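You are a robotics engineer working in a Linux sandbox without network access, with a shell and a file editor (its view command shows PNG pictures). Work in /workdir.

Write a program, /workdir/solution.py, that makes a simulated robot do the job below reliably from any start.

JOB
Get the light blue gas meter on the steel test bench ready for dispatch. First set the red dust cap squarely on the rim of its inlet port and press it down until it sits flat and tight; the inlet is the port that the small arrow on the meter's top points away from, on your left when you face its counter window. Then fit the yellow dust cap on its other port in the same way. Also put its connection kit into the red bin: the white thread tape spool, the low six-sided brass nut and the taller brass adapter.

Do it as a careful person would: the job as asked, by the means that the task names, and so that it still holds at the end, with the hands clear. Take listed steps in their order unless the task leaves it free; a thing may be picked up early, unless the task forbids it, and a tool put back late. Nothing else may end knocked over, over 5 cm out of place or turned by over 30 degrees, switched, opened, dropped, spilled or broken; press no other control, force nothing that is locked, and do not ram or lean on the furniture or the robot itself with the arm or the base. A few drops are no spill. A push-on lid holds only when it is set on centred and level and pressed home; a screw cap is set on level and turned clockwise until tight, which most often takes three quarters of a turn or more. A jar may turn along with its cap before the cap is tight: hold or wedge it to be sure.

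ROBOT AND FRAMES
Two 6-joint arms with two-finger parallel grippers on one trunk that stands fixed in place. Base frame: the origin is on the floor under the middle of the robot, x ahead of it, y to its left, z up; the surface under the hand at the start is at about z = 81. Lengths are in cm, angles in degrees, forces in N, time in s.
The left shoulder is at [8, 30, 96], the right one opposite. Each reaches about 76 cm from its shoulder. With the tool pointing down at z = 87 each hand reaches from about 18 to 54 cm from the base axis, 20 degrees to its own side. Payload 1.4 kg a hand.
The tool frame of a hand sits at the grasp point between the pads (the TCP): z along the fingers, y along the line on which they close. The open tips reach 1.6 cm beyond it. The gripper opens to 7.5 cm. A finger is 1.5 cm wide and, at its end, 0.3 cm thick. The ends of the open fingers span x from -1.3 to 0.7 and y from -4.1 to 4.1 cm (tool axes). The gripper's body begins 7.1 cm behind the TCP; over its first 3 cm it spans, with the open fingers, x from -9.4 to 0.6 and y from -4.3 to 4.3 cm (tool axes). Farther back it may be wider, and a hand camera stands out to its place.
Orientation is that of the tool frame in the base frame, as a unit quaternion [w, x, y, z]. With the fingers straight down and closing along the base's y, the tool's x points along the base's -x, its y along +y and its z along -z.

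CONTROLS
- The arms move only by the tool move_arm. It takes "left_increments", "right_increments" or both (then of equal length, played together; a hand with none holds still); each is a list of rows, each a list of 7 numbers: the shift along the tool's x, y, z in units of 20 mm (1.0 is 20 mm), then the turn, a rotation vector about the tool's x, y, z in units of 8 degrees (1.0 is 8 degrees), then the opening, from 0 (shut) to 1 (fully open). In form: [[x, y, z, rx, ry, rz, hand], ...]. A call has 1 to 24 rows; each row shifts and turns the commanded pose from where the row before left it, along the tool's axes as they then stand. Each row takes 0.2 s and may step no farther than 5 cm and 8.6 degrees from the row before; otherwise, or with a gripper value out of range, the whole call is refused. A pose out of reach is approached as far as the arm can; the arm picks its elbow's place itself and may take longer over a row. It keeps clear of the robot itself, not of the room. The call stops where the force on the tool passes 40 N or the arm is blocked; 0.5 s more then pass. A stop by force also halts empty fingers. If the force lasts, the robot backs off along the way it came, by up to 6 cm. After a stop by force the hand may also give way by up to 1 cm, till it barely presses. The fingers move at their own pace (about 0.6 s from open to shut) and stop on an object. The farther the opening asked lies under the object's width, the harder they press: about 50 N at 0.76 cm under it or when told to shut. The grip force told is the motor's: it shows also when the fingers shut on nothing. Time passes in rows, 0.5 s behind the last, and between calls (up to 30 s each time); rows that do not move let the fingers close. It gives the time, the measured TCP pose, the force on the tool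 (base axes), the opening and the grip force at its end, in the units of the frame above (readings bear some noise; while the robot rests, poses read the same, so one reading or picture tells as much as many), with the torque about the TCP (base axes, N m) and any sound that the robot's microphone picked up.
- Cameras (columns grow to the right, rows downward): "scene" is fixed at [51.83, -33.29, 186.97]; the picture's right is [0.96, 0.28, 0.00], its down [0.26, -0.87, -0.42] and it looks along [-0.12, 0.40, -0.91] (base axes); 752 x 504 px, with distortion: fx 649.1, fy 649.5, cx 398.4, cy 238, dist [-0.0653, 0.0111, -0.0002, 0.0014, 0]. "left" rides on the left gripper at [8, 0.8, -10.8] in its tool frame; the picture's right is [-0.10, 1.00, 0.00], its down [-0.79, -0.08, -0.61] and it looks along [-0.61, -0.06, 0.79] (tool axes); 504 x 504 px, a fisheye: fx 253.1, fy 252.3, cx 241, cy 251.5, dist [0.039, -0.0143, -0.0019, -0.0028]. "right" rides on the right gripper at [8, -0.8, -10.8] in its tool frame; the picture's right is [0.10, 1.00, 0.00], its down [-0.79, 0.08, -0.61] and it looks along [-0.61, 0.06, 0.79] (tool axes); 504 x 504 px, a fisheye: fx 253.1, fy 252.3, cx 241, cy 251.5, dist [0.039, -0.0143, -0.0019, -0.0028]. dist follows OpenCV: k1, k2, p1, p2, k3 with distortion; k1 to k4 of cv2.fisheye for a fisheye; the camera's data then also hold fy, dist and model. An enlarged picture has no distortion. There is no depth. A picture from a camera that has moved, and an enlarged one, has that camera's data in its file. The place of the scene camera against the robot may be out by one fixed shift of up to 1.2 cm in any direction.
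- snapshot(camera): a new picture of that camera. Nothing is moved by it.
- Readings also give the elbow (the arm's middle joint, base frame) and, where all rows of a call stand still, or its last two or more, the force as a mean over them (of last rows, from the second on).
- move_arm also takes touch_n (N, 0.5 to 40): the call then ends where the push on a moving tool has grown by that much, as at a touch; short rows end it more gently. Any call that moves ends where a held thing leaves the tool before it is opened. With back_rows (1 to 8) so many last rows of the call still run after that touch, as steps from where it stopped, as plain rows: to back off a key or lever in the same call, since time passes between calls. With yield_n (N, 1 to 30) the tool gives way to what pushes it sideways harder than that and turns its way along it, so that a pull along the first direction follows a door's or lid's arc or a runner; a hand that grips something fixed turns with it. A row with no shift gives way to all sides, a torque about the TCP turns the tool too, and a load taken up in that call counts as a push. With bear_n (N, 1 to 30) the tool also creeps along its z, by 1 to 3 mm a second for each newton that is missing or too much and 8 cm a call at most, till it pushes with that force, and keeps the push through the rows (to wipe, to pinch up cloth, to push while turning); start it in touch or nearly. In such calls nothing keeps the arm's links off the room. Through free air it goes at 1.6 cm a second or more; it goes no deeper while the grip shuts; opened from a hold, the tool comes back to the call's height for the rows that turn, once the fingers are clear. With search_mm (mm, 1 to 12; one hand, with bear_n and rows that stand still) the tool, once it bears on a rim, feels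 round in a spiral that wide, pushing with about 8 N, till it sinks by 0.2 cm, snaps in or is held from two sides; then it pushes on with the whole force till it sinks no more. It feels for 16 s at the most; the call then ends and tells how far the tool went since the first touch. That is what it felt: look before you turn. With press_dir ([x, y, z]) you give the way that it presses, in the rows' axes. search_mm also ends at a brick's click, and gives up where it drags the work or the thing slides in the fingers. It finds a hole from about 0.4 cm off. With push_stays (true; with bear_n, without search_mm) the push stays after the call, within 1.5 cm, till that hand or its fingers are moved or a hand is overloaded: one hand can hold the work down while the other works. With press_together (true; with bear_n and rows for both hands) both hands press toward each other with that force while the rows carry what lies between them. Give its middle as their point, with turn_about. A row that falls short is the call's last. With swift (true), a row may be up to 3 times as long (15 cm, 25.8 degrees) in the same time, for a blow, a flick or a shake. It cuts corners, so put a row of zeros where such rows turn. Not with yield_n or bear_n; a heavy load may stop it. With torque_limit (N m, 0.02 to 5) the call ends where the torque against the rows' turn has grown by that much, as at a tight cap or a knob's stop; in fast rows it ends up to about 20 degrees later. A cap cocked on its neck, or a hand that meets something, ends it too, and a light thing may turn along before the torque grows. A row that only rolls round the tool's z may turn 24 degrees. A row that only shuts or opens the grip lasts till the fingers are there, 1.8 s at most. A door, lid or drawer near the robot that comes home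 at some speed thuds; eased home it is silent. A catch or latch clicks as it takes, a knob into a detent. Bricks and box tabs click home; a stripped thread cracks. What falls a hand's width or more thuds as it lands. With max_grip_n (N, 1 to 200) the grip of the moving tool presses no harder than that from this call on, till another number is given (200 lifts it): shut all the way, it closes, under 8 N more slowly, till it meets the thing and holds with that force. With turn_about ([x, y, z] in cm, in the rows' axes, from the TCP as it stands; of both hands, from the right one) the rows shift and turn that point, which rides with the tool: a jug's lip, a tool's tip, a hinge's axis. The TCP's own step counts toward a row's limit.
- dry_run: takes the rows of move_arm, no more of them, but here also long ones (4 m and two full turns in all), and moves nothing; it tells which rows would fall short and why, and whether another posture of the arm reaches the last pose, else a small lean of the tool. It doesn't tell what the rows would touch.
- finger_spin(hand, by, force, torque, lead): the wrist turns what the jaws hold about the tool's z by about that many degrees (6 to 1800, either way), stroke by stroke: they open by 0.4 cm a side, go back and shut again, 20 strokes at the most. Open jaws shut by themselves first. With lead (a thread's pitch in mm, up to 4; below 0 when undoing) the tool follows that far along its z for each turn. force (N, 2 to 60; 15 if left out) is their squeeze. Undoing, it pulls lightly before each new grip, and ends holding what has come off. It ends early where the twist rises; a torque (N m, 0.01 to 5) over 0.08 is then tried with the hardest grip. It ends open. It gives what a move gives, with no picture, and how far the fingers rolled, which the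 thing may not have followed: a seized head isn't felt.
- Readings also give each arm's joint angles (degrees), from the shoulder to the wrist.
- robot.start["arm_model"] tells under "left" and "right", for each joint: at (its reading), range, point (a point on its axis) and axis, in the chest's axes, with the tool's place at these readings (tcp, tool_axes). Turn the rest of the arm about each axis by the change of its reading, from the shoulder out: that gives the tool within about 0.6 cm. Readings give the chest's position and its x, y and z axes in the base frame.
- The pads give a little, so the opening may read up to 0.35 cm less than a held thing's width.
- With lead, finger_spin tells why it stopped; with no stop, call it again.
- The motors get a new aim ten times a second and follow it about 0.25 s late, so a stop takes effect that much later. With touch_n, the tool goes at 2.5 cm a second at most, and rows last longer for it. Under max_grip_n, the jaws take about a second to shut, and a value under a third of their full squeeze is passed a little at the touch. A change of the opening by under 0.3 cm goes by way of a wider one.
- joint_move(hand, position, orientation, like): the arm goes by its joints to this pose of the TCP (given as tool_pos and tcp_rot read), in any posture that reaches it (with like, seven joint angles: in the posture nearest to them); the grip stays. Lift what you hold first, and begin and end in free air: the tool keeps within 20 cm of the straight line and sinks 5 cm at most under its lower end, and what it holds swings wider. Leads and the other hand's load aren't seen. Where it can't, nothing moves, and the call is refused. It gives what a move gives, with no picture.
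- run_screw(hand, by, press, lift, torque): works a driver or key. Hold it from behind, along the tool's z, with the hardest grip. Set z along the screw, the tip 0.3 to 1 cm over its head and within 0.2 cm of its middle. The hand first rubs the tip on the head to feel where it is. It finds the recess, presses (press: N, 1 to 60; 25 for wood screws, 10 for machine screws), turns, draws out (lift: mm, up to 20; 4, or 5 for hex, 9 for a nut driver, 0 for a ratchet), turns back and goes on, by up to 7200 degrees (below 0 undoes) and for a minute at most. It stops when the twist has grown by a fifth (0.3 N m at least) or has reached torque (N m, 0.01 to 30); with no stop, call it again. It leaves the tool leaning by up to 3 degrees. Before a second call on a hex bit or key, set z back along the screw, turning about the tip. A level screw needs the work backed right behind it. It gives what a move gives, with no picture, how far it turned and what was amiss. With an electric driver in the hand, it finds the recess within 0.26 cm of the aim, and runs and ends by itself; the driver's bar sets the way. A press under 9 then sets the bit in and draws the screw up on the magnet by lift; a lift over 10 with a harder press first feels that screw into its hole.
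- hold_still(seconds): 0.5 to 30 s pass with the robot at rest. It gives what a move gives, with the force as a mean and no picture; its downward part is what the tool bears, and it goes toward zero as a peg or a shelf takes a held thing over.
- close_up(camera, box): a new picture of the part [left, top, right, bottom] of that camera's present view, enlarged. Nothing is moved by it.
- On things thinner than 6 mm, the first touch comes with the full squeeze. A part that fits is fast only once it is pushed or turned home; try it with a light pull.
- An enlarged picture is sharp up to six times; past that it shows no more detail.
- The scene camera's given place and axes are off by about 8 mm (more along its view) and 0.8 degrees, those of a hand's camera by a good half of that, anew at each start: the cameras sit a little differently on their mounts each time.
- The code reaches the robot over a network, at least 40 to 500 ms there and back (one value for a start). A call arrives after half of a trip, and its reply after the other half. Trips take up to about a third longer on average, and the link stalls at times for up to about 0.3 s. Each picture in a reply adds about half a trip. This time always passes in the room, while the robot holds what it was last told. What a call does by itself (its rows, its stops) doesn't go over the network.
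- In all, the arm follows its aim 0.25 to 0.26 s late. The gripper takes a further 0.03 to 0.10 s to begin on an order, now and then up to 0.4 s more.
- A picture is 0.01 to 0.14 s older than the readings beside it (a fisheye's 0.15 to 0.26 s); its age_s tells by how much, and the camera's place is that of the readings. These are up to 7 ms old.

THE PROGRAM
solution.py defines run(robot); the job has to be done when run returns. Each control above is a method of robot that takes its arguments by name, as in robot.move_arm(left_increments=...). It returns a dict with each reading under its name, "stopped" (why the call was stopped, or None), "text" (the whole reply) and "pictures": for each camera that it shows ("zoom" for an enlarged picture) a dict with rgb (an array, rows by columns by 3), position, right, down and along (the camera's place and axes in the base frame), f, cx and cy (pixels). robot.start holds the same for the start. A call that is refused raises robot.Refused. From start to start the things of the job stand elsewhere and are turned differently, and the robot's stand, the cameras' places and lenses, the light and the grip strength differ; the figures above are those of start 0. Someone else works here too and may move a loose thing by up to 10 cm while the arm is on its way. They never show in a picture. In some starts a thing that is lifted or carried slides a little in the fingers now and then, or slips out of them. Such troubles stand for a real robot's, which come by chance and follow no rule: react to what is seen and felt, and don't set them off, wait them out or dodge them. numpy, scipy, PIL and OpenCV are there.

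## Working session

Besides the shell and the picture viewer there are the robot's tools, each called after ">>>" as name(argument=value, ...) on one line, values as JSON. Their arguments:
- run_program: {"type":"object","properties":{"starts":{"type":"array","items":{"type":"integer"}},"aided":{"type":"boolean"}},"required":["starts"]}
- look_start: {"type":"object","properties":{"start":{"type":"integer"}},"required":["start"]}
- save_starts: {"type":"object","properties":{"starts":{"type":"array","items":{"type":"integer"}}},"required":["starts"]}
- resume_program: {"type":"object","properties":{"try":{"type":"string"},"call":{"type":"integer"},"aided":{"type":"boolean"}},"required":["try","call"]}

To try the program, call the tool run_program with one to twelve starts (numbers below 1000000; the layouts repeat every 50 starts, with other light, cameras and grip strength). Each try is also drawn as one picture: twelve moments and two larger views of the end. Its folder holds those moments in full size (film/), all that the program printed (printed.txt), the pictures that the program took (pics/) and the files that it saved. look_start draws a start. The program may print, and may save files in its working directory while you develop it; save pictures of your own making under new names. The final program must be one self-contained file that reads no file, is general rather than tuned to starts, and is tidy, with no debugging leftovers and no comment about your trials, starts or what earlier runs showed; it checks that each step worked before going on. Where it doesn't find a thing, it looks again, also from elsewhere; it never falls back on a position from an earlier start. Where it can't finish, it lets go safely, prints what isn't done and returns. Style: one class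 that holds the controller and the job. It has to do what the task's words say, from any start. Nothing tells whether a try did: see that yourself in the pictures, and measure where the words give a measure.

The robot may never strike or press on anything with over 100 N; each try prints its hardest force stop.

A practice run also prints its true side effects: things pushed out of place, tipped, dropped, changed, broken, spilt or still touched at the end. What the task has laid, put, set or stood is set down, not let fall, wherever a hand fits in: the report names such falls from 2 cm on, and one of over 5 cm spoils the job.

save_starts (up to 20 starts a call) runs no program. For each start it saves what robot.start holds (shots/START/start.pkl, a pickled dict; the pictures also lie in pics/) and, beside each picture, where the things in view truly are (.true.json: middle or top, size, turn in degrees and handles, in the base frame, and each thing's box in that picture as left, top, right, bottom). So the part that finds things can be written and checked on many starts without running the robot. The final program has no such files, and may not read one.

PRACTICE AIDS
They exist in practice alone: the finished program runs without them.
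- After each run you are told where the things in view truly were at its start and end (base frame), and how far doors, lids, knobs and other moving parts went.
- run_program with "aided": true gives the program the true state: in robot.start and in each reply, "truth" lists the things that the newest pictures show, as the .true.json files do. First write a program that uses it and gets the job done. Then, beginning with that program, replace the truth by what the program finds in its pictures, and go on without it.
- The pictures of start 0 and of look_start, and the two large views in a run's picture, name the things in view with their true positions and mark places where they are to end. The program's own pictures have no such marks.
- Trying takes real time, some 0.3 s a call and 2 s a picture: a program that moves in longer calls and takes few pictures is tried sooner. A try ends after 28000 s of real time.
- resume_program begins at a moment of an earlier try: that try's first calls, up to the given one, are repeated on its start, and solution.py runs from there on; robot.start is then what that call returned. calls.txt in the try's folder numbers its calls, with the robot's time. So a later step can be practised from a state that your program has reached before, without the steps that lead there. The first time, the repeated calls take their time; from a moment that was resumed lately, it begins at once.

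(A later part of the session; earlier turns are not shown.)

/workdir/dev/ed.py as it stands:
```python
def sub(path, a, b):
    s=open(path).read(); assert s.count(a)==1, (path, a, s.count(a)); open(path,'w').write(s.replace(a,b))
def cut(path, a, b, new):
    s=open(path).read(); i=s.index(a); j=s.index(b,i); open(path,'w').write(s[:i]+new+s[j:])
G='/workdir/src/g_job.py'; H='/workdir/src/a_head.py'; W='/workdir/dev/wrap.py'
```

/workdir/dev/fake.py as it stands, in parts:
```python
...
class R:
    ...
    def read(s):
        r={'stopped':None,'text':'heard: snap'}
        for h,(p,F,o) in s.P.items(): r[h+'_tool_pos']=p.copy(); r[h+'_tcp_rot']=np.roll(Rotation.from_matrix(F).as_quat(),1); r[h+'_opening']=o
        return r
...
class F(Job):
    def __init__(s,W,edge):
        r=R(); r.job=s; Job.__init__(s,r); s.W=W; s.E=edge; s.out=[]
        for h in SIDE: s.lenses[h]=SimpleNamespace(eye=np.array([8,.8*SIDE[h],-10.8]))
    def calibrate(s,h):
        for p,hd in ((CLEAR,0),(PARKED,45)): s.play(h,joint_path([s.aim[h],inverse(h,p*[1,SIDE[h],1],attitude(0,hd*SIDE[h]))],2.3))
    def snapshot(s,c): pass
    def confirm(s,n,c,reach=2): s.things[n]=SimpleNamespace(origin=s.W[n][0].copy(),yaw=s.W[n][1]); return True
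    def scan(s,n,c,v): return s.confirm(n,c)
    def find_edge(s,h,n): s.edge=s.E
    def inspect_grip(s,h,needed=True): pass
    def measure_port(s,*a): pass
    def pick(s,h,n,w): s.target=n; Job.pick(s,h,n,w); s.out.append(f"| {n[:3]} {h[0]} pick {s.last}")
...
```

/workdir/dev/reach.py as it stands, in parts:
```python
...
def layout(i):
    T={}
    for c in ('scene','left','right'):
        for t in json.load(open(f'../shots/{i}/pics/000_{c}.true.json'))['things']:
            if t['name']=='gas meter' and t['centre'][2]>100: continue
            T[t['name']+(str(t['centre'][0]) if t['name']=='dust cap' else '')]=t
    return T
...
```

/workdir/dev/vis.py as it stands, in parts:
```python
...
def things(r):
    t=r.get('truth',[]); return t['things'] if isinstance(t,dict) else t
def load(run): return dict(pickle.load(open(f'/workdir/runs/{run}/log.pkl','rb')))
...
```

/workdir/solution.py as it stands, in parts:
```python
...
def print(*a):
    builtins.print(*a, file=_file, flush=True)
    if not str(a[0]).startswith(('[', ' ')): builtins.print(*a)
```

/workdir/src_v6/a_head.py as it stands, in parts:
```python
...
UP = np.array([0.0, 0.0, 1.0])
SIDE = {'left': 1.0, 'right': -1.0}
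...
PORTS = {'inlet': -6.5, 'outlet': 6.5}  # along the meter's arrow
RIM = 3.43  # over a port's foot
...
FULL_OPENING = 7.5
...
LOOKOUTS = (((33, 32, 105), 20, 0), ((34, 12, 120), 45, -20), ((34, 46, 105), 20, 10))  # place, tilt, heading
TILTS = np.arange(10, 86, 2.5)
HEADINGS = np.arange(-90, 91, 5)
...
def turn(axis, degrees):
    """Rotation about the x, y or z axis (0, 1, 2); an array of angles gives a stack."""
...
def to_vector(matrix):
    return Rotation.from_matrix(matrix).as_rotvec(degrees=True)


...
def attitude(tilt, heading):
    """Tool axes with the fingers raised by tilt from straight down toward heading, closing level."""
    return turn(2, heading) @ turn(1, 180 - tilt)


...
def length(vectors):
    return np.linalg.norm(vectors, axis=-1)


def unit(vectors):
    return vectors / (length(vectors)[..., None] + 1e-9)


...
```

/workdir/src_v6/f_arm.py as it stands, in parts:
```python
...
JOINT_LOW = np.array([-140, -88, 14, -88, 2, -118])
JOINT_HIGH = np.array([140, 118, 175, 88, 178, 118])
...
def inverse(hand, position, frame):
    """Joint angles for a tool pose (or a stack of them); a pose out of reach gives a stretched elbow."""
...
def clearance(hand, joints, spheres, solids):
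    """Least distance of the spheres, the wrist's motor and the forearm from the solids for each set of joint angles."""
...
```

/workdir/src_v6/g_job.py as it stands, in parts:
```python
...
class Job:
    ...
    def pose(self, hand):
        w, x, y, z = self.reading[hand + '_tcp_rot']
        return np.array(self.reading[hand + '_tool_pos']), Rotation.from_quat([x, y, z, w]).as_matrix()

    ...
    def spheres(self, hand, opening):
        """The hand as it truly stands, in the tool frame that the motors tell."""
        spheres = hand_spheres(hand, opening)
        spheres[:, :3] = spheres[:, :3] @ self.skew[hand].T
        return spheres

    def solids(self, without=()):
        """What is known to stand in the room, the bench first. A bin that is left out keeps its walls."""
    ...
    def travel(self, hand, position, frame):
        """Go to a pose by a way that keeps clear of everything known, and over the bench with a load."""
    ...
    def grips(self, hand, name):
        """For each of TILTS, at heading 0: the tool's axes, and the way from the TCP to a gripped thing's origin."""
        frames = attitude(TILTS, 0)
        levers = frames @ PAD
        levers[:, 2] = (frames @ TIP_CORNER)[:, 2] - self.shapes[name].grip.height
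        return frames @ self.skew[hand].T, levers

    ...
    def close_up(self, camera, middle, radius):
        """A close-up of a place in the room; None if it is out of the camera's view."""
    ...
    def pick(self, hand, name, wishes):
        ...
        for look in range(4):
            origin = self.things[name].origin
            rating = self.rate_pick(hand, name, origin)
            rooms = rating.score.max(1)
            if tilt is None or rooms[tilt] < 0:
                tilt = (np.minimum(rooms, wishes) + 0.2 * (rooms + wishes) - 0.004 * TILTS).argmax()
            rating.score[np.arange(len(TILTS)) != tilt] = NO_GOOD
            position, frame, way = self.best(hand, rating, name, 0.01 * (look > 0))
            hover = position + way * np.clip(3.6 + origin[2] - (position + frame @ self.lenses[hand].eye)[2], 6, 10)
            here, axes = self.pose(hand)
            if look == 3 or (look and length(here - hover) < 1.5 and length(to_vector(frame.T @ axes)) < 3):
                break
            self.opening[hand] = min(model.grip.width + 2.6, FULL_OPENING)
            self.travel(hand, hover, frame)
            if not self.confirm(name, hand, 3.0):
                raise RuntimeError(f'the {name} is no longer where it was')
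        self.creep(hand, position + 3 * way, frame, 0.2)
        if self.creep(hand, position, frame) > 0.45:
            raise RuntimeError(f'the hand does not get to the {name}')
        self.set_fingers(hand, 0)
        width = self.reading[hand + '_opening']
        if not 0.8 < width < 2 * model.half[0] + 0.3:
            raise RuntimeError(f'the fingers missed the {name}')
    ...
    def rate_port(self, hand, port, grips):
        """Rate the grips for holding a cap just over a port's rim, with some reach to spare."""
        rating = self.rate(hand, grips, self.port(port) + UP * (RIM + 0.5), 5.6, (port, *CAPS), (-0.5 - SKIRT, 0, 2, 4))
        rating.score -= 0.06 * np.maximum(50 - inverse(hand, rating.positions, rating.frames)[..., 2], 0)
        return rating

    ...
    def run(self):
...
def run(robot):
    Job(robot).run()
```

>>> run_program(starts=[20,24,27], aided=true)

```text
start 20: the program ran to its end; ended at 550 s after 267 calls; force stops 0; side effects: none; picture: runs/032_start20/film.png
truly, at the start (base frame, cm): gas meter middle [53.4, -2.2, 95.0], turned 0.0 degrees; thread tape middle [47.8, 32.9, 81.7], turned -116.0 degrees; flat-cell bin middle [58.1, 17.8, 85.0], turned 6.0 degrees; union nut middle [57.8, 32.3, 81.9], turned 107.0 degrees; brass adapter middle [57.1, 48.2, 83.0], turned -179.0 degrees; dust cap middle [48.0, -31.0, 81.8], turned -90.0 degrees; dust cap middle [46.0, -37.0, 81.8], turned -90.0 degrees; clamp button middle [39.6, 37.5, 76.7], slid to -0.0 (shut 0.0, open 0.4); jack knob middle [69.5, -28.0, 85.2], turned to 1079.3 degrees (shut 0.0, open 1080.0); flow nozzle middle [69.5, 31.1, 83.1], turned -90.0 degrees; flow nozzle middle [69.0, 24.1, 83.1], turned -70.0 degrees; left flap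 latch middle [41.4, 31.8, 58.4], slid to 0.0 (shut 0.0, open 2.0); blanking cap middle [70.0, -47.0, 81.3], turned -90.0 degrees; pipe clamp middle [69.9, -56.2, 81.7], turned 110.0 degrees; clamp ram middle [79.0, 41.5, 94.5], slid to 0.0 (shut -0.1, open 3.4); jack plate middle [82.0, -28.0, 89.7], slid to 2.4 (shut 0.0, open 2.4)
truly, at the end (base frame, cm): gas meter middle [53.4, -2.2, 95.0], turned 0.0 degrees; thread tape middle [60.7, 15.6, 82.1], turned -99.0 degrees; flat-cell bin middle [58.1, 17.8, 85.0], turned 6.0 degrees; union nut middle [61.6, 14.5, 83.8], turned 120.0 degrees; brass adapter middle [56.7, 20.1, 83.4], turned 156.0 degrees
truly, parts that move: clamp button slides from 0 (shut) to 4 (open) mm: -0 at the start, -0 to -0 on the way, -0 at the end; jack knob turns from 0 (shut) to 1080 (open) degrees: 1079.3 at the start, 1079.3 to 1079.3 on the way, 1079.3 at the end; left flap latch slides from 0 (shut) to 20 (open) mm: 0 at the start, 0 to 0 on the way, 0 at the end; clamp ram slides from -1 (shut) to 34 (open) mm: 0 at the start, 0 to 0 on the way, 0 at the end; jack plate slides from 0 (shut) to 24 (open) mm: 24 at the start, 24 to 24 on the way, 24 at the end; jack link turns from -10 (shut) to 1 (open) degrees: -0 at the start, -0 to -0 on the way, -0 at the end; pipe sealing head slides from 0 (shut) to 9 (open) mm: 3.3 at the start, 3.3 to 3.3 on the way, 3.3 at the end; pick-up head turns from 0 (shut) to 50 (open) degrees: 0 at the start, 0 to 0 on the way, 0 at the end
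adapter: the fingers missed the adapter
The meter is capped and its kit is in the bin.

start 24: the program ran to its end; ended at 467 s after 241 calls; force stops 0; side effects: none; picture: runs/032_start24/film.png
truly, at the start (base frame, cm): gas meter middle [55.6, -4.7, 95.0], turned -156.0 degrees; thread tape middle [50.8, 24.6, 81.7], turned -42.0 degrees; flat-cell bin middle [64.0, 30.6, 85.0], turned 0.0 degrees; union nut middle [48.4, 50.8, 81.9], turned 131.0 degrees; brass adapter middle [67.1, 56.0, 83.0], turned -48.0 degrees; dust cap middle [51.0, -27.0, 81.8], turned -90.0 degrees; dust cap middle [53.0, -21.0, 81.8], turned -90.0 degrees; clamp button middle [44.6, 47.5, 76.7], slid to -0.0 (shut 0.0, open 0.4); left flap latch middle [46.4, 41.8, 58.4], slid to 0.0 (shut 0.0, open 2.0); worn gasket middle [73.5, 24.6, 81.1], turned -90.0 degrees; flow nozzle middle [74.0, 34.6, 83.1], turned -70.0 degrees; blanking cap middle [75.0, -37.0, 81.3], turned -90.0 degrees; jack knob middle [74.5, -18.0, 85.2], turned to 1079.3 degrees (shut 0.0, open 1080.0); flow nozzle middle [74.5, 41.6, 83.1], turned -90.0 degrees; pipe clamp middle [74.9, -46.2, 81.7], turned 110.0 degrees; gasket middle [75.0, 4.6, 81.1], turned -90.0 degrees
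truly, at the end (base frame, cm): gas meter middle [55.6, -4.7, 95.0], turned -156.0 degrees; thread tape middle [65.6, 29.0, 82.1], turned -33.0 degrees; flat-cell bin middle [64.0, 30.6, 85.0], turned 0.0 degrees; union nut middle [65.6, 28.8, 83.8], turned 113.0 degrees; brass adapter middle [66.6, 34.0, 83.4], turned -30.0 degrees; clamp button middle [44.6, 47.5, 76.7], slid to -0.0 (shut 0.0, open 0.4)
truly, parts that move: clamp button slides from 0 (shut) to 4 (open) mm: -0 at the start, -0 to -0 on the way, -0 at the end; left flap latch slides from 0 (shut) to 20 (open) mm: 0 at the start, 0 to 0 on the way, 0 at the end; jack knob turns from 0 (shut) to 1080 (open) degrees: 1079.3 at the start, 1079.3 to 1079.3 on the way, 1079.3 at the end; right flap latch slides from 0 (shut) to 20 (open) mm: 0 at the start, 0 to 0 on the way, 0 at the end; pipe sealing head slides from 0 (shut) to 9 (open) mm: 3.3 at the start, 3.3 to 3.3 on the way, 3.3 at the end; pick-up head turns from 0 (shut) to 50 (open) degrees: 0 at the start, 0 to 0 on the way, 0 at the end; jack plate slides from 0 (shut) to 24 (open) mm: 24 at the start, 24 to 24 on the way, 24 at the end; jack link turns from -10 (shut) to 1 (open) degrees: -0 at the start, -0 to -0 on the way, -0 at the end
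The meter is capped and its kit is in the bin.

start 27: the program ran to its end; ended at 707 s after 350 calls; force stops 0; side effects: none; picture: runs/032_start27/film.png
truly, at the start (base frame, cm): gas meter middle [63.9, -6.4, 95.0], turned 3.0 degrees; thread tape middle [58.8, 10.6, 81.7], turned 87.0 degrees; flat-cell bin middle [67.7, 25.7, 85.0], turned -180.0 degrees; union nut middle [54.1, 35.9, 81.9], turned -14.0 degrees; brass adapter middle [58.8, 47.2, 83.0], turned -164.0 degrees; dust cap middle [56.0, -27.0, 81.8], turned -90.0 degrees; dust cap middle [58.0, -21.0, 81.8], turned -90.0 degrees; clamp button middle [49.6, 47.5, 76.7], slid to -0.0 (shut 0.0, open 0.4); left flap latch middle [51.4, 41.8, 58.4], slid to 0.0 (shut 0.0, open 2.0); flow nozzle middle [79.5, 29.6, 83.1], turned -90.0 degrees; flow nozzle middle [79.0, 22.6, 83.1], turned -70.0 degrees; blanking cap middle [80.0, -37.0, 81.3], turned -90.0 degrees; jack knob middle [79.5, -18.0, 85.2], turned to 1079.3 degrees (shut 0.0, open 1080.0); worn gasket middle [78.5, 12.6, 81.1], turned -90.0 degrees; pipe clamp middle [79.9, -46.2, 81.7], turned 110.0 degrees
truly, at the end (base frame, cm): gas meter middle [63.9, -6.4, 95.0], turned 3.0 degrees; thread tape middle [69.3, 27.9, 82.1], turned 155.0 degrees; flat-cell bin middle [67.7, 25.7, 85.0], turned -180.0 degrees; union nut middle [69.2, 27.6, 83.8], turned 0.0 degrees; brass adapter middle [69.5, 22.0, 83.4], turned 141.0 degrees; clamp button middle [49.6, 47.5, 76.7], slid to -0.0 (shut 0.0, open 0.4); dust cap middle [59.1, -27.7, 81.8], turned -58.0 degrees
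truly, parts that move: clamp button slides from 0 (shut) to 4 (open) mm: -0 at the start, -0 to -0 on the way, -0 at the end; left flap latch slides from 0 (shut) to 20 (open) mm: 0 at the start, 0 to 0 on the way, 0 at the end; jack knob turns from 0 (shut) to 1080 (open) degrees: 1079.3 at the start, 1079.3 to 1079.3 on the way, 1079.3 at the end; pipe sealing head slides from 0 (shut) to 9 (open) mm: 3.3 at the start, 3.3 to 3.3 on the way, 3.3 at the end; pick-up head turns from 0 (shut) to 50 (open) degrees: 0 at the start, 0 to 0 on the way, 0 at the end; jack plate slides from 0 (shut) to 24 (open) mm: 24 at the start, 24 to 24 on the way, 24 at the end; jack link turns from -10 (shut) to 1 (open) degrees: -0 at the start, -0 to -0 on the way, -0 at the end; jack link turns from -10 (shut) to 1 (open) degrees: -0 at the start, -0 to -0 on the way, -0 at the end
yellow cap: there is no room for the hand at the outlet
yellow cap: there is no room for the hand at the outlet
yellow cap: there is no room for the hand at the outlet
yellow cap: there is no room for the hand at the outlet
yellow cap: there is no room for the hand at the outlet
Not done: the yellow cap is not on the outlet
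```

```bash
cd /workdir; L=runs/032_start27/log.txt; n=$(grep -n "fit_cap yellow" $L | head -1 | cut -d: -f1); sed -n "$n,+62p" $L | grep -v -E "creep|skew|arrow" | cut -c1-150
```

```text
[113 151] == fit_cap yellow cap outlet
[113 151] == locate meter right
[114 153] travel r at [ 55.2  -7.8 116.2] tilt 61 hd 23 op 0.86
[115 153]   fit#40 meter hand [ 64.3  -5.1 105.3] y3 ln [-0.  1.] sup 0.82 t0.95 err [ 0.5 -0.3 -0.3] ty3 tt0
[115 153] == locate yellow cap
[116 159] travel r at [ 49.6 -27.4  92.2] tilt 33 hd 13 op 0.86
[117 159]   fit#41 yellow cap hand [ 55.6 -27.1  81.1] y0 ln [0. 0.] sup 0.83 t1.00 err [-0.4 -0.1  0.1] ty-90 tt0
[117 159] == fetch_cap right yellow cap right
[117 159] == pick right yellow cap
[117 159]   best yellow cap score 1.89 [ 54.82 -26.91  82.12] [0. 0. 1.]
[119 166] travel r at [ 54.9 -27.   91.4] tilt 83 hd -15 op 6.88
[120 166]   fit#42 yellow cap hand [ 56.2 -26.8  80.5] y0 ln [-0. -1.] sup 0.83 t1.00 err [ 0.2  0.2 -0.5] ty-90 tt0
[120 166]   best yellow cap score 1.95 [ 55.49 -26.78  81.59] [0. 0. 1.]
[121 168] travel r at [ 55.5 -26.7  90.8] tilt 83 hd -5 op 6.88
[122 168]   fit#43 yellow cap hand [ 56.3 -27.1  80.5] y-0 ln [-0.  0.] sup 0.86 t1.00 err [ 0.3 -0.1 -0.5] ty-90 tt0
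[122 168]   best yellow cap score 1.86 [ 55.54 -26.95  81.56] [0. 0. 1.]
[123 170] travel r at [ 55.2 -27.   90.4] tilt 83 hd -10 op 6.88
[124 170]   fit#44 yellow cap hand [ 56.2 -26.9  80.5] y0 ln [-0. -0.] sup 0.86 t1.00 err [ 0.2  0.1 -0.5] ty-90 tt0
[124 170]   best yellow cap score 1.90 [ 55.45 -26.76  81.58] [0. 0. 1.]
[127 176] fingers r at [ 55.5 -26.6  81.6] tilt 83 hd -10 op 4.17
[128 178] == seat right outlet
[128 178] == locate meter right
[130 189] travel r at [ 55.4  -8.1 116.8] tilt 62 hd 22 op 4.17
[131 189]   fit#45 meter hand [ 64.3  -4.7 105.2] y3 ln [0. 1.] sup 0.78 t0.98 err [ 0.4  0.1 -0.4] ty3 tt0
[132 189]   fit#46 yellow cap hand [ 55.6  -8.  115.4] y23 ln [  8. -18.] sup 0.79 t1.00 err [-0.2 -0.2  0.6] ty-58 tt21
[132 189]   grip [ 1.1  -0.    0.87] [-0.99 -0.02 -0.15]
yellow cap: there is no room for the hand at the outlet
[132 189] == get_clear left
[132 189] == get_clear right
[133 193]   best bench score 1.06 [ 58.18 -28.03  81.76] [0. 0. 1.]
[135 203] travel r at [ 58.2 -28.   91.3] tilt 82 hd 5 op 4.17
[135 203] == put right
[140 209] fingers r at [ 58.1 -28.1  81.7] tilt 83 hd 5 op 5.07
[141 212] == fit_cap yellow cap outlet
[141 212] == locate meter right
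[143 221] travel r at [ 55.4  -7.4 116.3] tilt 61 hd 23 op 5.07
[144 221]   fit#47 meter hand [ 64.1  -4.7 105.2] y3 ln [-0.  0.] sup 0.80 t0.97 err [ 0.2  0.1 -0.3] ty3 tt0
[144 221] == locate yellow cap
[145 226] travel r at [ 49.2 -27.6  98.6] tilt 26 hd 2 op 5.07
[146 226]   fit#48 yellow cap hand [ 58.  -28.1  81.1] y0 ln [-0. -0.] sup 0.89 t1.00 err [-0.6  0.   0.1] ty-76 tt0
[146 226]   fit#49 yellow cap UPSIDE hand [ 58.2 -28.   80.8] y0 ln [-0. -1.] sup 0.50 t1.00 err [-0.4  0.1 -0.2] ty-76 tt0
[146 226]   fit#50 yellow cap UPSIDE hand [ 58.2 -28.   80.8] y-2 ln [-1. -1.] sup 0.50 t1.00 err [-0.4  0.1 -0.2] ty-76 tt0
[146 226]   fit#51 nut hand [ 56.7 -28.   82.3] y38 ln [-0.  0.] sup 0.26 t0.98 err [  2.6 -63.9   1.3] ty-14 tt0
[146 226]   fit#52 adapter hand [ 56.1 -28.3  81.5] y22 ln [ 1. -0.] sup 0.21 t1.00 err [ -2.7 -75.5   0.5] ty-164 tt0
[146 226]   fit#53 yellow cap SIDE hand [ 57.8 -28.1  79.7] y-175 ln [ 0. -2.] sup 0.51 t1.00 err [-0.8  0.  -1.3] ty-76 tt0
```

```bash
cd /workdir; ls runs/031_start24/pics | head -70 | tr '\n' ' '; echo; head -70 runs/031_start24/calls.txt | tail -42 | cut -c1-110; cat dev/vis.py
```

```text
000_left.json 000_left.png 000_right.json 000_right.png 000_scene.json 000_scene.png 002_left.json 002_left.png 004_zoom.json 004_zoom.png 007_zoom.json 007_zoom.png 009_zoom.json 009_zoom.png 012_right.json 012_right.png 014_zoom.json 014_zoom.png 017_zoom.json 017_zoom.png 019_zoom.json 019_zoom.png 020_scene.json 020_scene.png 021_zoom.json 021_zoom.png 022_zoom.json 022_zoom.png 023_zoom.json 023_zoom.png 024_zoom.json 024_zoom.png 025_zoom.json 025_zoom.png 027_zoom.json 027_zoom.png 028_zoom.json 028_zoom.png 029_zoom.json 029_zoom.png 030_zoom.json 030_zoom.png 031_zoom.json 031_zoom.png 032_zoom.json 032_zoom.png 033_zoom.json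 033_zoom.png 034_zoom.json 034_zoom.png 036_zoom.json 036_zoom.png 037_zoom.json 037_zoom.png 038_zoom.json 038_zoom.png 039_zoom.json 039_zoom.png 040_zoom.json 040_zoom.png 045_zoom.json 045_zoom.png 046_right.json 046_right.png 048_zoom.json 048_zoom.png 051_zoom.json 051_zoom.png 052_zoom.json 052_zoom.png 
29 32.7 s close_up
30 33.4 s close_up
31 34.1 s close_up
32 35.1 s close_up
33 36.2 s close_up
34 37.2 s close_up
35 38.4 s close_up
36 45.0 s move_arm
37 48.1 s move_arm
38 48.3 s close_up
39 52.5 s snapshot
40 53.0 s close_up
41 62.1 s move_arm
42 62.3 s close_up
43 63.2 s close_up
44 64.1 s snapshot
45 69.7 s move_arm
46 70.6 s move_arm
47 76.7 s move_arm
48 82.2 s move_arm
49 83.5 s move_arm
50 83.7 s close_up
51 84.6 s close_up
52 89.7 s move_arm
53 91.4 s move_arm
54 93.5 s move_arm
55 99.9 s move_arm
56 105.5 s move_arm
57 109.8 s move_arm
58 115.4 s move_arm
59 118.7 s move_arm
60 118.9 s close_up
61 125.7 s move_arm
62 125.9 s close_up
63 126.8 s close_up
64 139.6 s move_arm
65 140.9 s move_arm
66 146.9 s move_arm
67 152.4 s move_arm
68 153.7 s move_arm
69 154.0 s close_up
70 154.8 s close_up
import sys,pickle,json,glob
import numpy as np
exec(''.join(open(f).read() for f in sorted(glob.glob('/workdir/src/[a-f]_*.py'))))
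np.set_printoptions(suppress=True,linewidth=200,precision=2)
from PIL import Image, ImageDraw
def overlay(view,items,size=500,text=''):
    k=size/view.rgb.shape[0]
    im=Image.fromarray(np.clip(view.rgb,0,255).astype(np.uint8)).resize((int(view.rgb.shape[1]*k),size),Image.BICUBIC); d=ImageDraw.Draw(im)
    for sh,o,a in items:
        _,px,n,c=drawn(view,sh,o,a)
        for (u,v),ci in zip((px+0.5)*k-0.5,c): d.ellipse([u-1,v-1,u+1,v+1],fill=(0,255,0) if ci else (0,255,255))
    if view.eye[2]<150: im=im.rotate(180)
    w=(im.size[0]-size)//2; im=im.crop((w,0,w+size,size)); ImageDraw.Draw(im).text((3,3),text,fill=(255,0,255))
    return im
def grid(ims,cols=3,out='/tmp/a.png'):
    w,h=ims[0].size; G=Image.new('RGB',(cols*w,((len(ims)-1)//cols+1)*h))
    for j,i in enumerate(ims): G.paste(i,((j%cols)*w,(j//cols)*h))
    G.save(out)
def things(r):
    t=r.get('truth',[]); return t['things'] if isinstance(t,dict) else t
def load(run): return dict(pickle.load(open(f'/workdir/runs/{run}/log.pkl','rb')))
def pic(r): return make_view(list(r['pictures'].values())[0])
def sharp_score(v,sh,o,a,blur):
    key=('s',blur)
    if getattr(v,'key',None)!=key: v.sl=slopes(v,sh.colour,blur); v.key=key
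    _,px,n,c=drawn(v,sh,o,a)
    pl,ri=edge_strength(sample(v.sl[0],px[:,None]),sample(v.sl[1],px[:,None]),n[:,:1,None],n[:,1:,None])
    return float(np.mean(pl[:,0]+c*ri[:,0]))
def tune(make,x0,cases,steps=(0.2,0.1,0.05,0.025),fixed=()):
    """cases: [view, origin, axes]"""
    x=np.array(x0,float)
    for st in steps:
        for rep in range(2):
            sh=make(x)
            for c in cases: f=refine(c[0],sh,c[1],c[2],4); c[1],c[2]=f.origin,f.axes
            def sc(x):
                sh=make(x); return np.mean([sharp_score(c[0],sh,c[1],c[2],round(max(1,0.6*st*c[0].focal[0]/length(c[1]-c[0].eye)),1)) for c in cases])
            best=sc(x)
            for i in range(len(x)):
                if i in fixed: continue
                for d in (st,-st):
                    while True:
                        y=x.copy(); y[i]+=d; s=sc(y)
                        if s>best+1e-4: x,best=y,s
                        else: break
        print(st,x,round(best,3),flush=True)
    return x
from types import SimpleNamespace
def fits(run,name=None):
    out=[]
    for i,e in enumerate(pickle.load(open(f'/workdir/runs/{run}/log.pkl','rb'))):
        if name and e['name']!=name: continue
        v=SimpleNamespace(**e['view']); v.rgb=cv2.imdecode(v.rgb,1).astype(np.float32); e['view']=v; e['i']=i; out.append(e)
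    return out
```

```bash
cd /workdir; cat > dev/far.py <<'E'
import sys; sys.argv=['x']
exec(open('/workdir/dev/fake.py').read().split("if __name__")[0])
def mk(c,yaw,edge=50):
    W={'meter':[np.array([*c,81.])+turn(2,yaw)@[0,1.6,24.57],yaw]}
    j=F(W,edge); j.edge=edge; j.confirm('meter','x'); return j
def table(j,port,hand,pad,elbow,tilts=np.arange(55,96,5)):
    out=[]
    for t in tilts:
        hs=np.arange(-90,91,2.); fr=attitude(t+0*hs,hs); best=(-9,0)
        P=j.port(port)+UP*(RIM+0.5)+UP*0.8-fr@[0,0,pad]
        q=inverse(hand,P,fr); q2=inverse(hand,P-UP*1.7,fr)
        ok=(q[:,2]>elbow)&np.all((q>JOINT_LOW+2)&(q<JOINT_HIGH-2)|(np.arange(6)==2),-1)
        room=clearance(hand,q2,j.spheres(hand,5.6),j.solids((port,)))
        room[~ok]=-9; i=room.argmax(); out.append(f'{t}:{room[i]:.1f}@{hs[i]:.0f}' if ok.any() else '')
    return ' '.join(out)
if __name__=='__main__':
  for c,yaw,port in (((63.9,-6.4),3,'outlet'),((63.4,-1.9),-157,'inlet'),((65.5,-3),0,'outlet'),((65.5,-3),180,'inlet'),((65.5,-3),20,'outlet')):
    j=mk(c,yaw); print(c,yaw,j.port(port))
    for hand in SIDE:
        for pad,el in ((0.8,28),(1.3,28),(1.3,18)):
            s=table(j,port,hand,pad,el)
            if s.strip(): print('  ',hand,pad,el,s)
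E
python dev/far.py; python - <<'E'
import sys,json,glob,os
os.chdir('/workdir/dev'); sys.path.insert(0,'.')
from reach import layout
print([ (round(T['gas meter']['centre'][0]),round(T['gas meter']['centre'][1]),round(T['gas meter']['yaw'])) for T in map(layout,range(20))])
print(layout(0)['gas meter'])
E
```

```text
(63.9, -6.4) 3 [ 70.3  -4.5 105.6]
   left 0.8 28       85:0.1@-34 90:1.6@-48 95:1.5@-56
   left 1.3 28       85:0.8@-40 90:2.1@-52 95:1.6@-58
   left 1.3 18       85:1.1@-44 90:2.3@-54 95:1.6@-60
   right 0.8 28     75:-1.6@32 80:-1.7@30 85:-1.4@56 90:-1.3@62 95:-1.7@66
   right 1.3 28     75:-1.5@36 80:-1.7@28 85:-1.0@56 90:-0.9@62 95:-1.2@66
   right 1.3 18     75:-1.5@38 80:-1.4@50 85:-0.8@58 90:-0.7@64 95:-1.1@68
(63.4, -1.9) -157 [ 70.   -0.8 105.6]
   left 0.8 28      80:-0.2@-36 85:0.4@-50 90:-0.0@-58 95:-0.8@-62
   left 1.3 28      80:0.7@-40 85:1.0@-52 90:0.5@-58 95:-0.3@-62
   left 1.3 18      80:1.0@-44 85:1.1@-54 90:0.5@-60 95:-0.3@-62
   right 0.8 28      80:-3.2@42 85:-1.4@52 90:-0.3@60 95:-0.2@64
   right 1.3 28      80:-2.6@44 85:-0.7@54 90:0.0@60 95:0.4@66
   right 1.3 18     75:-3.2@22 80:-1.7@48 85:-0.3@56 90:0.3@62 95:0.4@66
(65.5, -3) 0 [ 72.   -1.4 105.6]
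   left 0.8 28       85:-1.6@-28 90:0.8@-44 95:1.2@-52
   left 1.3 28       85:0.2@-36 90:1.2@-48 95:1.4@-54
   left 1.3 18       85:0.6@-40 90:1.4@-50 95:1.5@-56
   right 0.8 28       85:-1.6@28 90:-1.7@30 95:-1.6@32
   right 1.3 28      80:-1.9@24 85:-1.7@26 90:-1.7@28 95:-1.7@30
   right 1.3 18      80:-1.7@26 85:-1.7@26 90:-1.5@54 95:-1.5@60
(65.5, -3) 180 [ 72.   -4.6 105.6]
   left 0.8 28         95:-1.6@-32
   left 1.3 28        90:-1.7@-28 95:-1.7@-30
   left 1.3 18        90:-1.7@-28 95:-1.7@-30
   right 0.8 28      80:-0.1@34 85:1.2@46 90:1.9@54 95:1.5@58
   right 1.3 28      80:0.9@38 85:1.2@48 90:2.2@56 95:1.5@60
   right 1.3 18      80:1.0@42 85:1.5@50 90:2.3@58 95:1.6@62
(65.5, -3) 20 [ 71.1   0.7 105.6]
   left 0.8 28      80:1.7@-30 85:2.3@-46 90:2.3@-54 95:1.7@-60
   left 1.3 28      80:2.3@-36 85:2.4@-48 90:2.3@-56 95:1.7@-60
   left 1.3 18      80:2.4@-40 85:2.4@-50 90:2.3@-58 95:1.7@-62
   right 0.8 28       85:-2.8@42 90:-1.7@50 95:-1.6@52
   right 1.3 28       85:-1.7@46 90:-1.7@48 95:-1.7@50
   right 1.3 18      80:-3.6@16 85:-1.7@46 90:-1.7@48 95:-1.7@50
[(52, -7, 16), (58, -3, 76), (62, 0, -179), (52, -2, 160), (60, -14, -62), (58, -11, -90), (59, -4, 157), (58, -10, -90), (50, -13, 92), (54, 3, -106), (64, -10, -92), (59, -12, -71), (52, -7, -136), (56, 2, 167), (52, -8, 47), (52, 1, -158), (49, -11, -12), (56, -5, 52), (57, -18, 180), (57, -2, 44)]
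{'name': 'gas meter', 'centre': [52.0, -7.0, 95.0], 'size': [21.4, 18.6, 28.0], 'yaw': 16.0, 'tilt': 0, 'foot_top_z': [81.0, 109.0], 'box': [315, 248, 532, 535]}
```

```bash
cd /workdir; python - <<'E'
import glob,json
from PIL import Image, ImageDraw
fs=sorted(glob.glob('runs/031_start24/pics/*_zoom.png'))
fs=[f for f in fs if 37<=int(f.split('/')[-1][:3])<=75][:12]
G=Image.new('RGB',(4*300,3*300))
for i,f in enumerate(fs):
    im=Image.open(f).convert('RGB').resize((300,300)).rotate(180); j=json.load(open(f[:-3]+'json'))
    ImageDraw.Draw(im).text((3,3),f.split('/')[-1][:3]+' '+str([round(x,1) for x in j['position']]),fill=(255,0,255)); G.paste(im,((i%4)*300,(i//4)*300))
G.save('/tmp/a.png')
E
```

```text
(no output)
```

View /tmp/a.png

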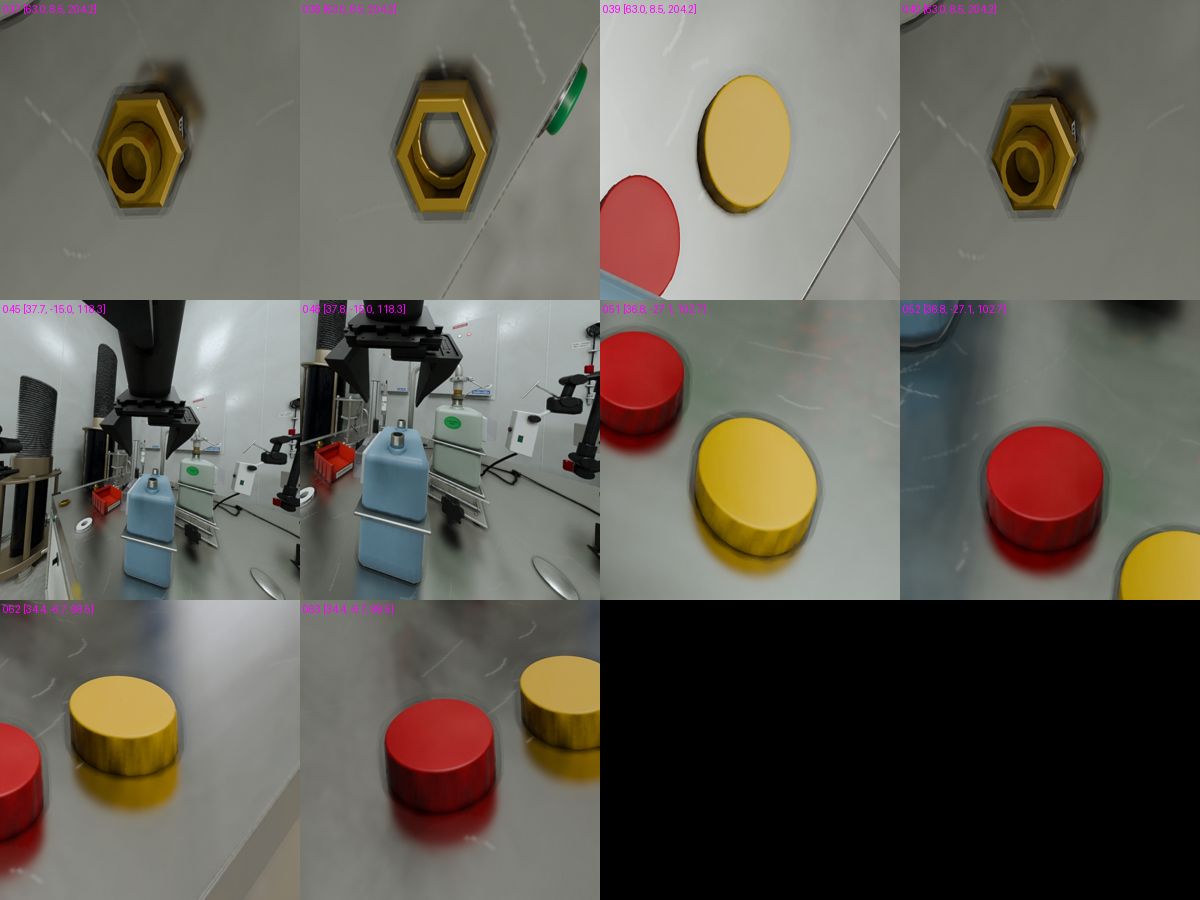

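```bash
cd /workdir; python - <<'E'
import glob,json
from PIL import Image, ImageDraw
fs=sorted(glob.glob('runs/031_start24/pics/*_zoom.png'))
fs=[f for f in fs if 64<=int(f.split('/')[-1][:3])][:12]
G=Image.new('RGB',(4*300,3*300))
for i,f in enumerate(fs):
    im=Image.open(f).convert('RGB').resize((300,300)).rotate(180); j=json.load(open(f[:-3]+'json'))
    ImageDraw.Draw(im).text((3,3),f.split('/')[-1][:3]+' '+str([round(x,1) for x in j['position']]),fill=(255,0,255)); G.paste(im,((i%4)*300,(i//4)*300))
G.save('/tmp/a.png')
E
```

```text
(no output)
```

View /tmp/a.png

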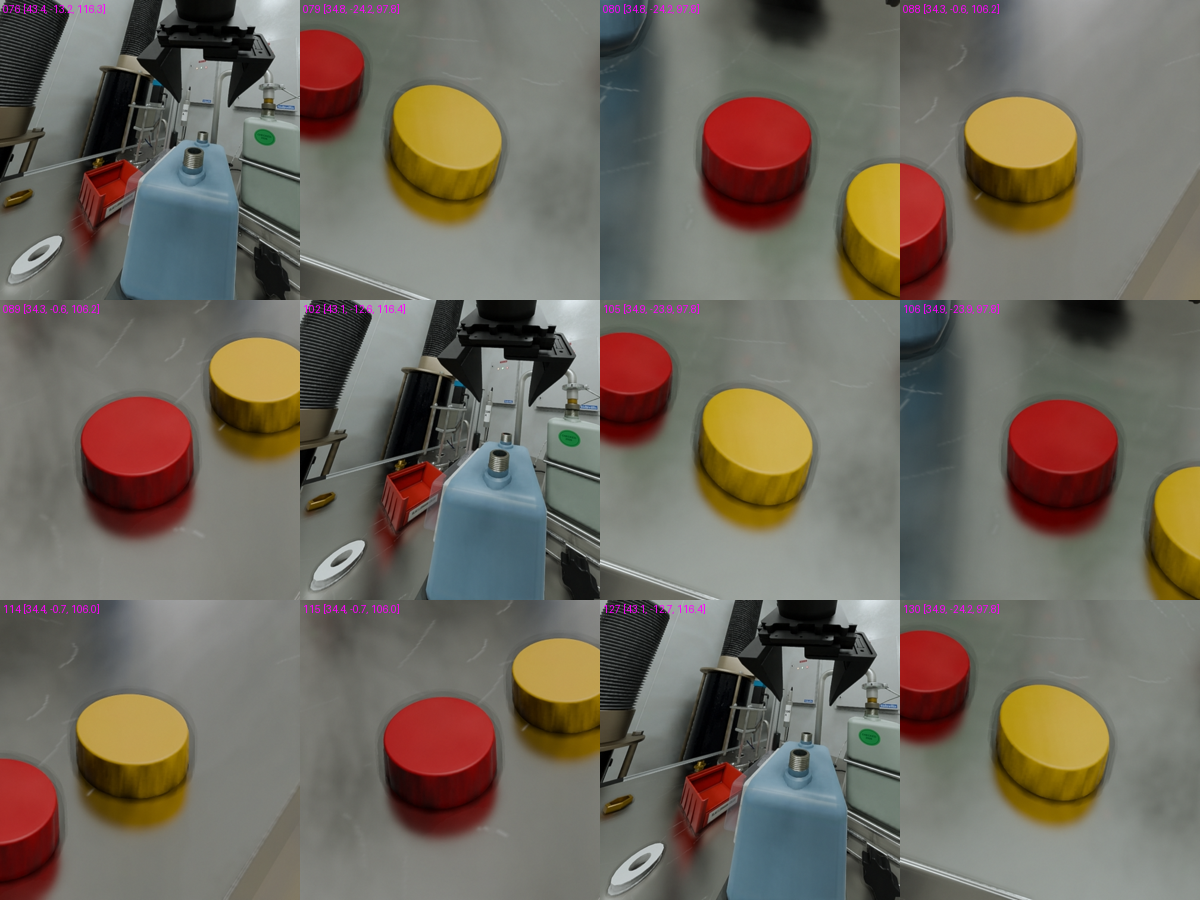

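```bash
cd /workdir; python - <<'E'
exec(open('/workdir/dev/ed.py').read())
Fk='/workdir/dev/fake.py'
sub(Fk,"        for h in SIDE: s.lenses[h]=SimpleNamespace(eye=np.array([8,.8*SIDE[h],-10.8]))",
"""        for h in SIDE:
            k=SIDE[h]; u,_,vt=np.linalg.svd(np.array([[-.1*k,1,0],[-.79,-.08*k,-.61],[-.61,-.06*k,.79]]).T)
            s.lenses[h]=SimpleNamespace(eye=np.array([8,.8*k,-10.8]),axes=u@vt,rgb=np.zeros((504,504,3),np.uint8),focal=np.array([253.,252]),centre=np.array([241,251.5]),fisheye=True,dist=np.array([.039,-.0143,-.0019,-.0028]))
    def zoom(s,c,whole,m,r): return SimpleNamespace(**vars(whole))
    def sees(s,c,p,what):
        if c not in SIDE: return True
        P,Fr=s.pose(c); eye=P+Fr@s.lenses[c].eye; a=np.degrees(np.arccos(unit(p-eye)@Fr@s.lenses[c].axes[:,2]))
        if a>47 and what: s.out.append(f'!{what} {a:.0f}deg d{length(p-eye):.0f}')
        return s.close_up(c,p,3) is not None""")
sub(Fk,"    def confirm(s,n,c,reach=2): s.things[n]","    def confirm(s,n,c,reach=2):\n        if not s.sees(c,s.W[n][0]+UP*s.shapes[n].height/2,n if reach!=4 else ''): return False\n        s.things[n]")
sub(Fk,"    def measure_port(s,*a): pass","    def measure_port(s,h,port,reach):\n        if not s.sees(h,s.port(port)+UP*1.75,port): raise RuntimeError('port out of view')")
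E
cat > dev/hard.py <<'E'
import sys; ARG=sys.argv[1:]
exec(open('/workdir/dev/fake.py').read().split("if __name__")[0])
CASES=[((63.9,-6.4),3,50,-21),((63.4,-1.9),-157,45,-21),((65.5,-3),0,50,-21),((65.5,-3),180,50,-26),((65.5,-3),20,50,-31),((65.5,2),-20,50,-21),((65,-12),200,50,-31),((65,2),160,50,-21),((66,-6),90,50,-26),((66,0),-90,50,-26),((65,-3),45,50,-26),((65,-3),135,50,-26)]
def hard(k):
    c,yaw,edge,y=CASES[k]; red=np.array([edge+8.,y,81])
    W={'red cap':[red,0],'yellow cap':[red-[2,6,0],0],'meter':[np.array([*c,81.])+turn(2,yaw)@[0,1.6,24.57],yaw],'bin':[np.array([67.7,25.7,81]),180],'tape':[np.array([56,14.,81]),0],'nut':[np.array([54.1,35.9,81]),0],'adapter':[np.array([58.8,47.2,81]),0]}
    return W,edge
F.stow=lambda s,n:None
if __name__=='__main__':
  for k in map(int,ARG):
    t=time.time(); j=F(*hard(k)); j.run(); print(k,CASES[k],f'{time.time()-t:.0f}s',*j.out[:14],flush=True)
E
timeout 550 python dev/hard.py 0 1 2>&1 | uniq | cut -c1-400
```

```text
yellow cap: there is no room for the hand at the outlet
Not done: the yellow cap is not on the outlet
0 ((63.9, -6.4), 3, 50, -21) 6s | red r pick t52h45=1.2 put t52h25=1.3 | yel r pick t80h5=2.0 put t80h5=1.1 | yel r pick t80h-0=2.0 put t80h5=1.1 | yel r pick t80h-0=2.0 put t80h5=1.1 | yel r pick t80h-0=2.0 put t80h5=1.1 | yel r pick t80h-0=2.0 put t80h5=1.1
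The meter is capped and its kit is in the bin.
1 ((63.4, -1.9), -157, 45, -21) 2s | red l pick t85h-35=0.3 put t85h-45=-0.8 | yel r pick t57h5=2.0 put t57h25=2.0
```

```bash
cd /workdir
python - <<'E'
exec(open('/workdir/dev/ed.py').read())
sub(H,"TILTS = np.arange(10, 86, 2.5)","TILTS = np.arange(10, 91, 2.5)\nMOST_LOOKING_TILT = 75  # beyond it a hand's camera loses sight of the bench before it")
sub(G,"""            hover = position + way * np.clip(3.6 + origin[2] - (position + frame @ self.lenses[hand].eye)[2], 6, 10)
            here, axes = self.pose(hand)
            if look == 3 or (look and length(here - hover) < 1.5 and length(to_vector(frame.T @ axes)) < 3):
                break
            self.opening[hand] = min(model.grip.width + 2.6, FULL_OPENING)
            self.travel(hand, hover, frame)
""","""            looking = frame @ turn(1, max(TILTS[tilt] - MOST_LOOKING_TILT, 0))
            hover = position + way * np.clip(3.6 + origin[2] - (position + looking @ self.lenses[hand].eye)[2], 6, 10)
            here, axes = self.pose(hand)
            if look == 3 or (look and length(here - hover) < 1.5 and length(to_vector(looking.T @ axes)) < 3):
                break
            self.opening[hand] = min(model.grip.width + 2.6, FULL_OPENING)
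            self.travel(hand, hover, looking)
""")
E
cat > /tmp/t.py <<'E'
import sys; sys.argv=['x']
exec(open('/workdir/dev/hard.py').read().split("if __name__")[0].replace("ARG=sys.argv[1:]","")+"\n") if False else None
exec(open('/workdir/dev/hard.py').read().rsplit("if __name__",1)[0])
for k in range(len(CASES)):
    j=F(*hard(k)); j.edge=CASES[k][2]; j.confirm('meter','x'); print(k,CASES[k])
    for port in PORTS:
        w={h:j.rate_port(h,port,j.grips(h,'red cap')).score.max(1) for h in SIDE}
        if max(x.max() for x in w.values())<1.2:
            for h in SIDE:
                if w[h].max()>-50: print('   ',port,j.port(port)[:2],h,' '.join(f'{t}:{s:.1f}' for t,s in zip(TILTS,w[h]) if s>-50))
            if max(x.max() for x in w.values())<-50: print('   ',port,j.port(port)[:2],'NONE')
E
python /tmp/t.py
```

```text
0 ((63.9, -6.4), 3, 50, -21)
    outlet [70.3 -4.5] left 87.5:-0.7 90.0:0.4
1 ((63.4, -1.9), -157, 45, -21)
    inlet [70.  -0.8] left 82.5:-1.0 85.0:-0.8 87.5:-0.8 90.0:-1.1
2 ((65.5, -3), 0, 50, -21)
    outlet [72.  -1.4] left 87.5:-2.5 90.0:-0.7
3 ((65.5, -3), 180, 50, -26)
    inlet [72.  -4.6] right 80.0:-2.7 82.5:-0.8 85.0:0.0 87.5:0.5 90.0:0.7
4 ((65.5, -3), 20, 50, -31)
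5 ((65.5, 2), -20, 50, -21)
    outlet [72.2  1.3] NONE
6 ((65, -12), 200, 50, -31)
    inlet [ 71.7 -11.3] right 90.0:-2.8
7 ((65, 2), 160, 50, -21)
8 ((66, -6), 90, 50, -26)
9 ((66, 0), -90, 50, -26)
10 ((65, -3), 45, 50, -26)
11 ((65, -3), 135, 50, -26)
```

```bash
cd /workdir; python - <<'E'
import glob,json
from PIL import Image, ImageDraw
fs=sorted(glob.glob('runs/031_start20/pics/*_zoom.png'))
fs=[f for f in fs if 20<=int(f.split('/')[-1][:3])]
print([(f.split('/')[-1][:3],int(json.load(open(f[:-3]+'json'))['position'][2])) for f in fs][:110])
sc=[f for f in fs if json.load(open(f[:-3]+'json'))['position'][2]>150][:3]
hd=[f for f in fs if 105<json.load(open(f[:-3]+'json'))['position'][2]<150][:8]
G=Image.new('RGB',(4*300,3*300))
for i,f in enumerate(['runs/031_start20/pics/020_scene.png' if glob.glob('runs/031_start20/pics/020_scene.png') else 'runs/031_start20/pics/000_scene.png']+sc+hd):
    j=json.load(open(f[:-3]+'json')); im=Image.open(f).convert('RGB'); im.thumbnail((300,300)); im=im.rotate(180 if j['position'][2]<150 else 0)
    ImageDraw.Draw(im).text((3,3),f.split('/')[-1][:3]+' '+str([round(x,1) for x in j['position']]),fill=(255,0,255)); G.paste(im,((i%4)*300,(i//4)*300))
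G.save('/tmp/a.png')
E
```

```text
[('021', 215), ('022', 215), ('023', 215), ('024', 215), ('026', 215), ('027', 215), ('028', 215), ('029', 215), ('030', 215), ('031', 215), ('032', 215), ('034', 215), ('035', 215), ('036', 215), ('037', 215), ('038', 215), ('039', 215), ('040', 215), ('042', 215), ('043', 215), ('047', 112), ('048', 112), ('050', 112), ('051', 112), ('053', 112), ('054', 112), ('055', 112), ('060', 121), ('061', 121), ('063', 121), ('065', 121), ('067', 121), ('069', 121), ('071', 121), ('076', 112), ('077', 112), ('079', 112), ('080', 112), ('082', 112), ('087', 112), ('088', 112), ('090', 112), ('091', 112), ('093', 112), ('097', 121), ('098', 121), ('099', 121), ('101', 122), ('102', 122), ('107', 112), ('108', 112), ('109', 112), ('111', 112), ('112', 112), ('116', 215), ('117', 215), ('118', 215), ('119', 215), ('120', 215), ('124', 112), ('125', 112), ('126', 112), ('128', 112), ('132', 122), ('133', 122), ('134', 122), ('135', 122), ('137', 122), ('142', 112), ('143', 112), ('144', 112), ('145', 112), ('146', 112), ('151', 112), ('154', 121), ('155', 121), ('156', 121), ('158', 121), ('159', 121), ('163', 112), ('167', 215), ('168', 215), ('169', 215), ('170', 215), ('171', 215), ('174', 112), ('175', 112), ('179', 121), ('180', 121), ('181', 121), ('182', 121), ('184', 121), ('188', 112), ('189', 112), ('191', 112), ('192', 112), ('193', 112), ('198', 112), ('201', 122), ('202', 122), ('203', 122), ('204', 122), ('205', 122), ('210', 112), ('211', 112), ('212', 112), ('213', 112), ('217', 215), ('218', 215), ('219', 215)]
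```

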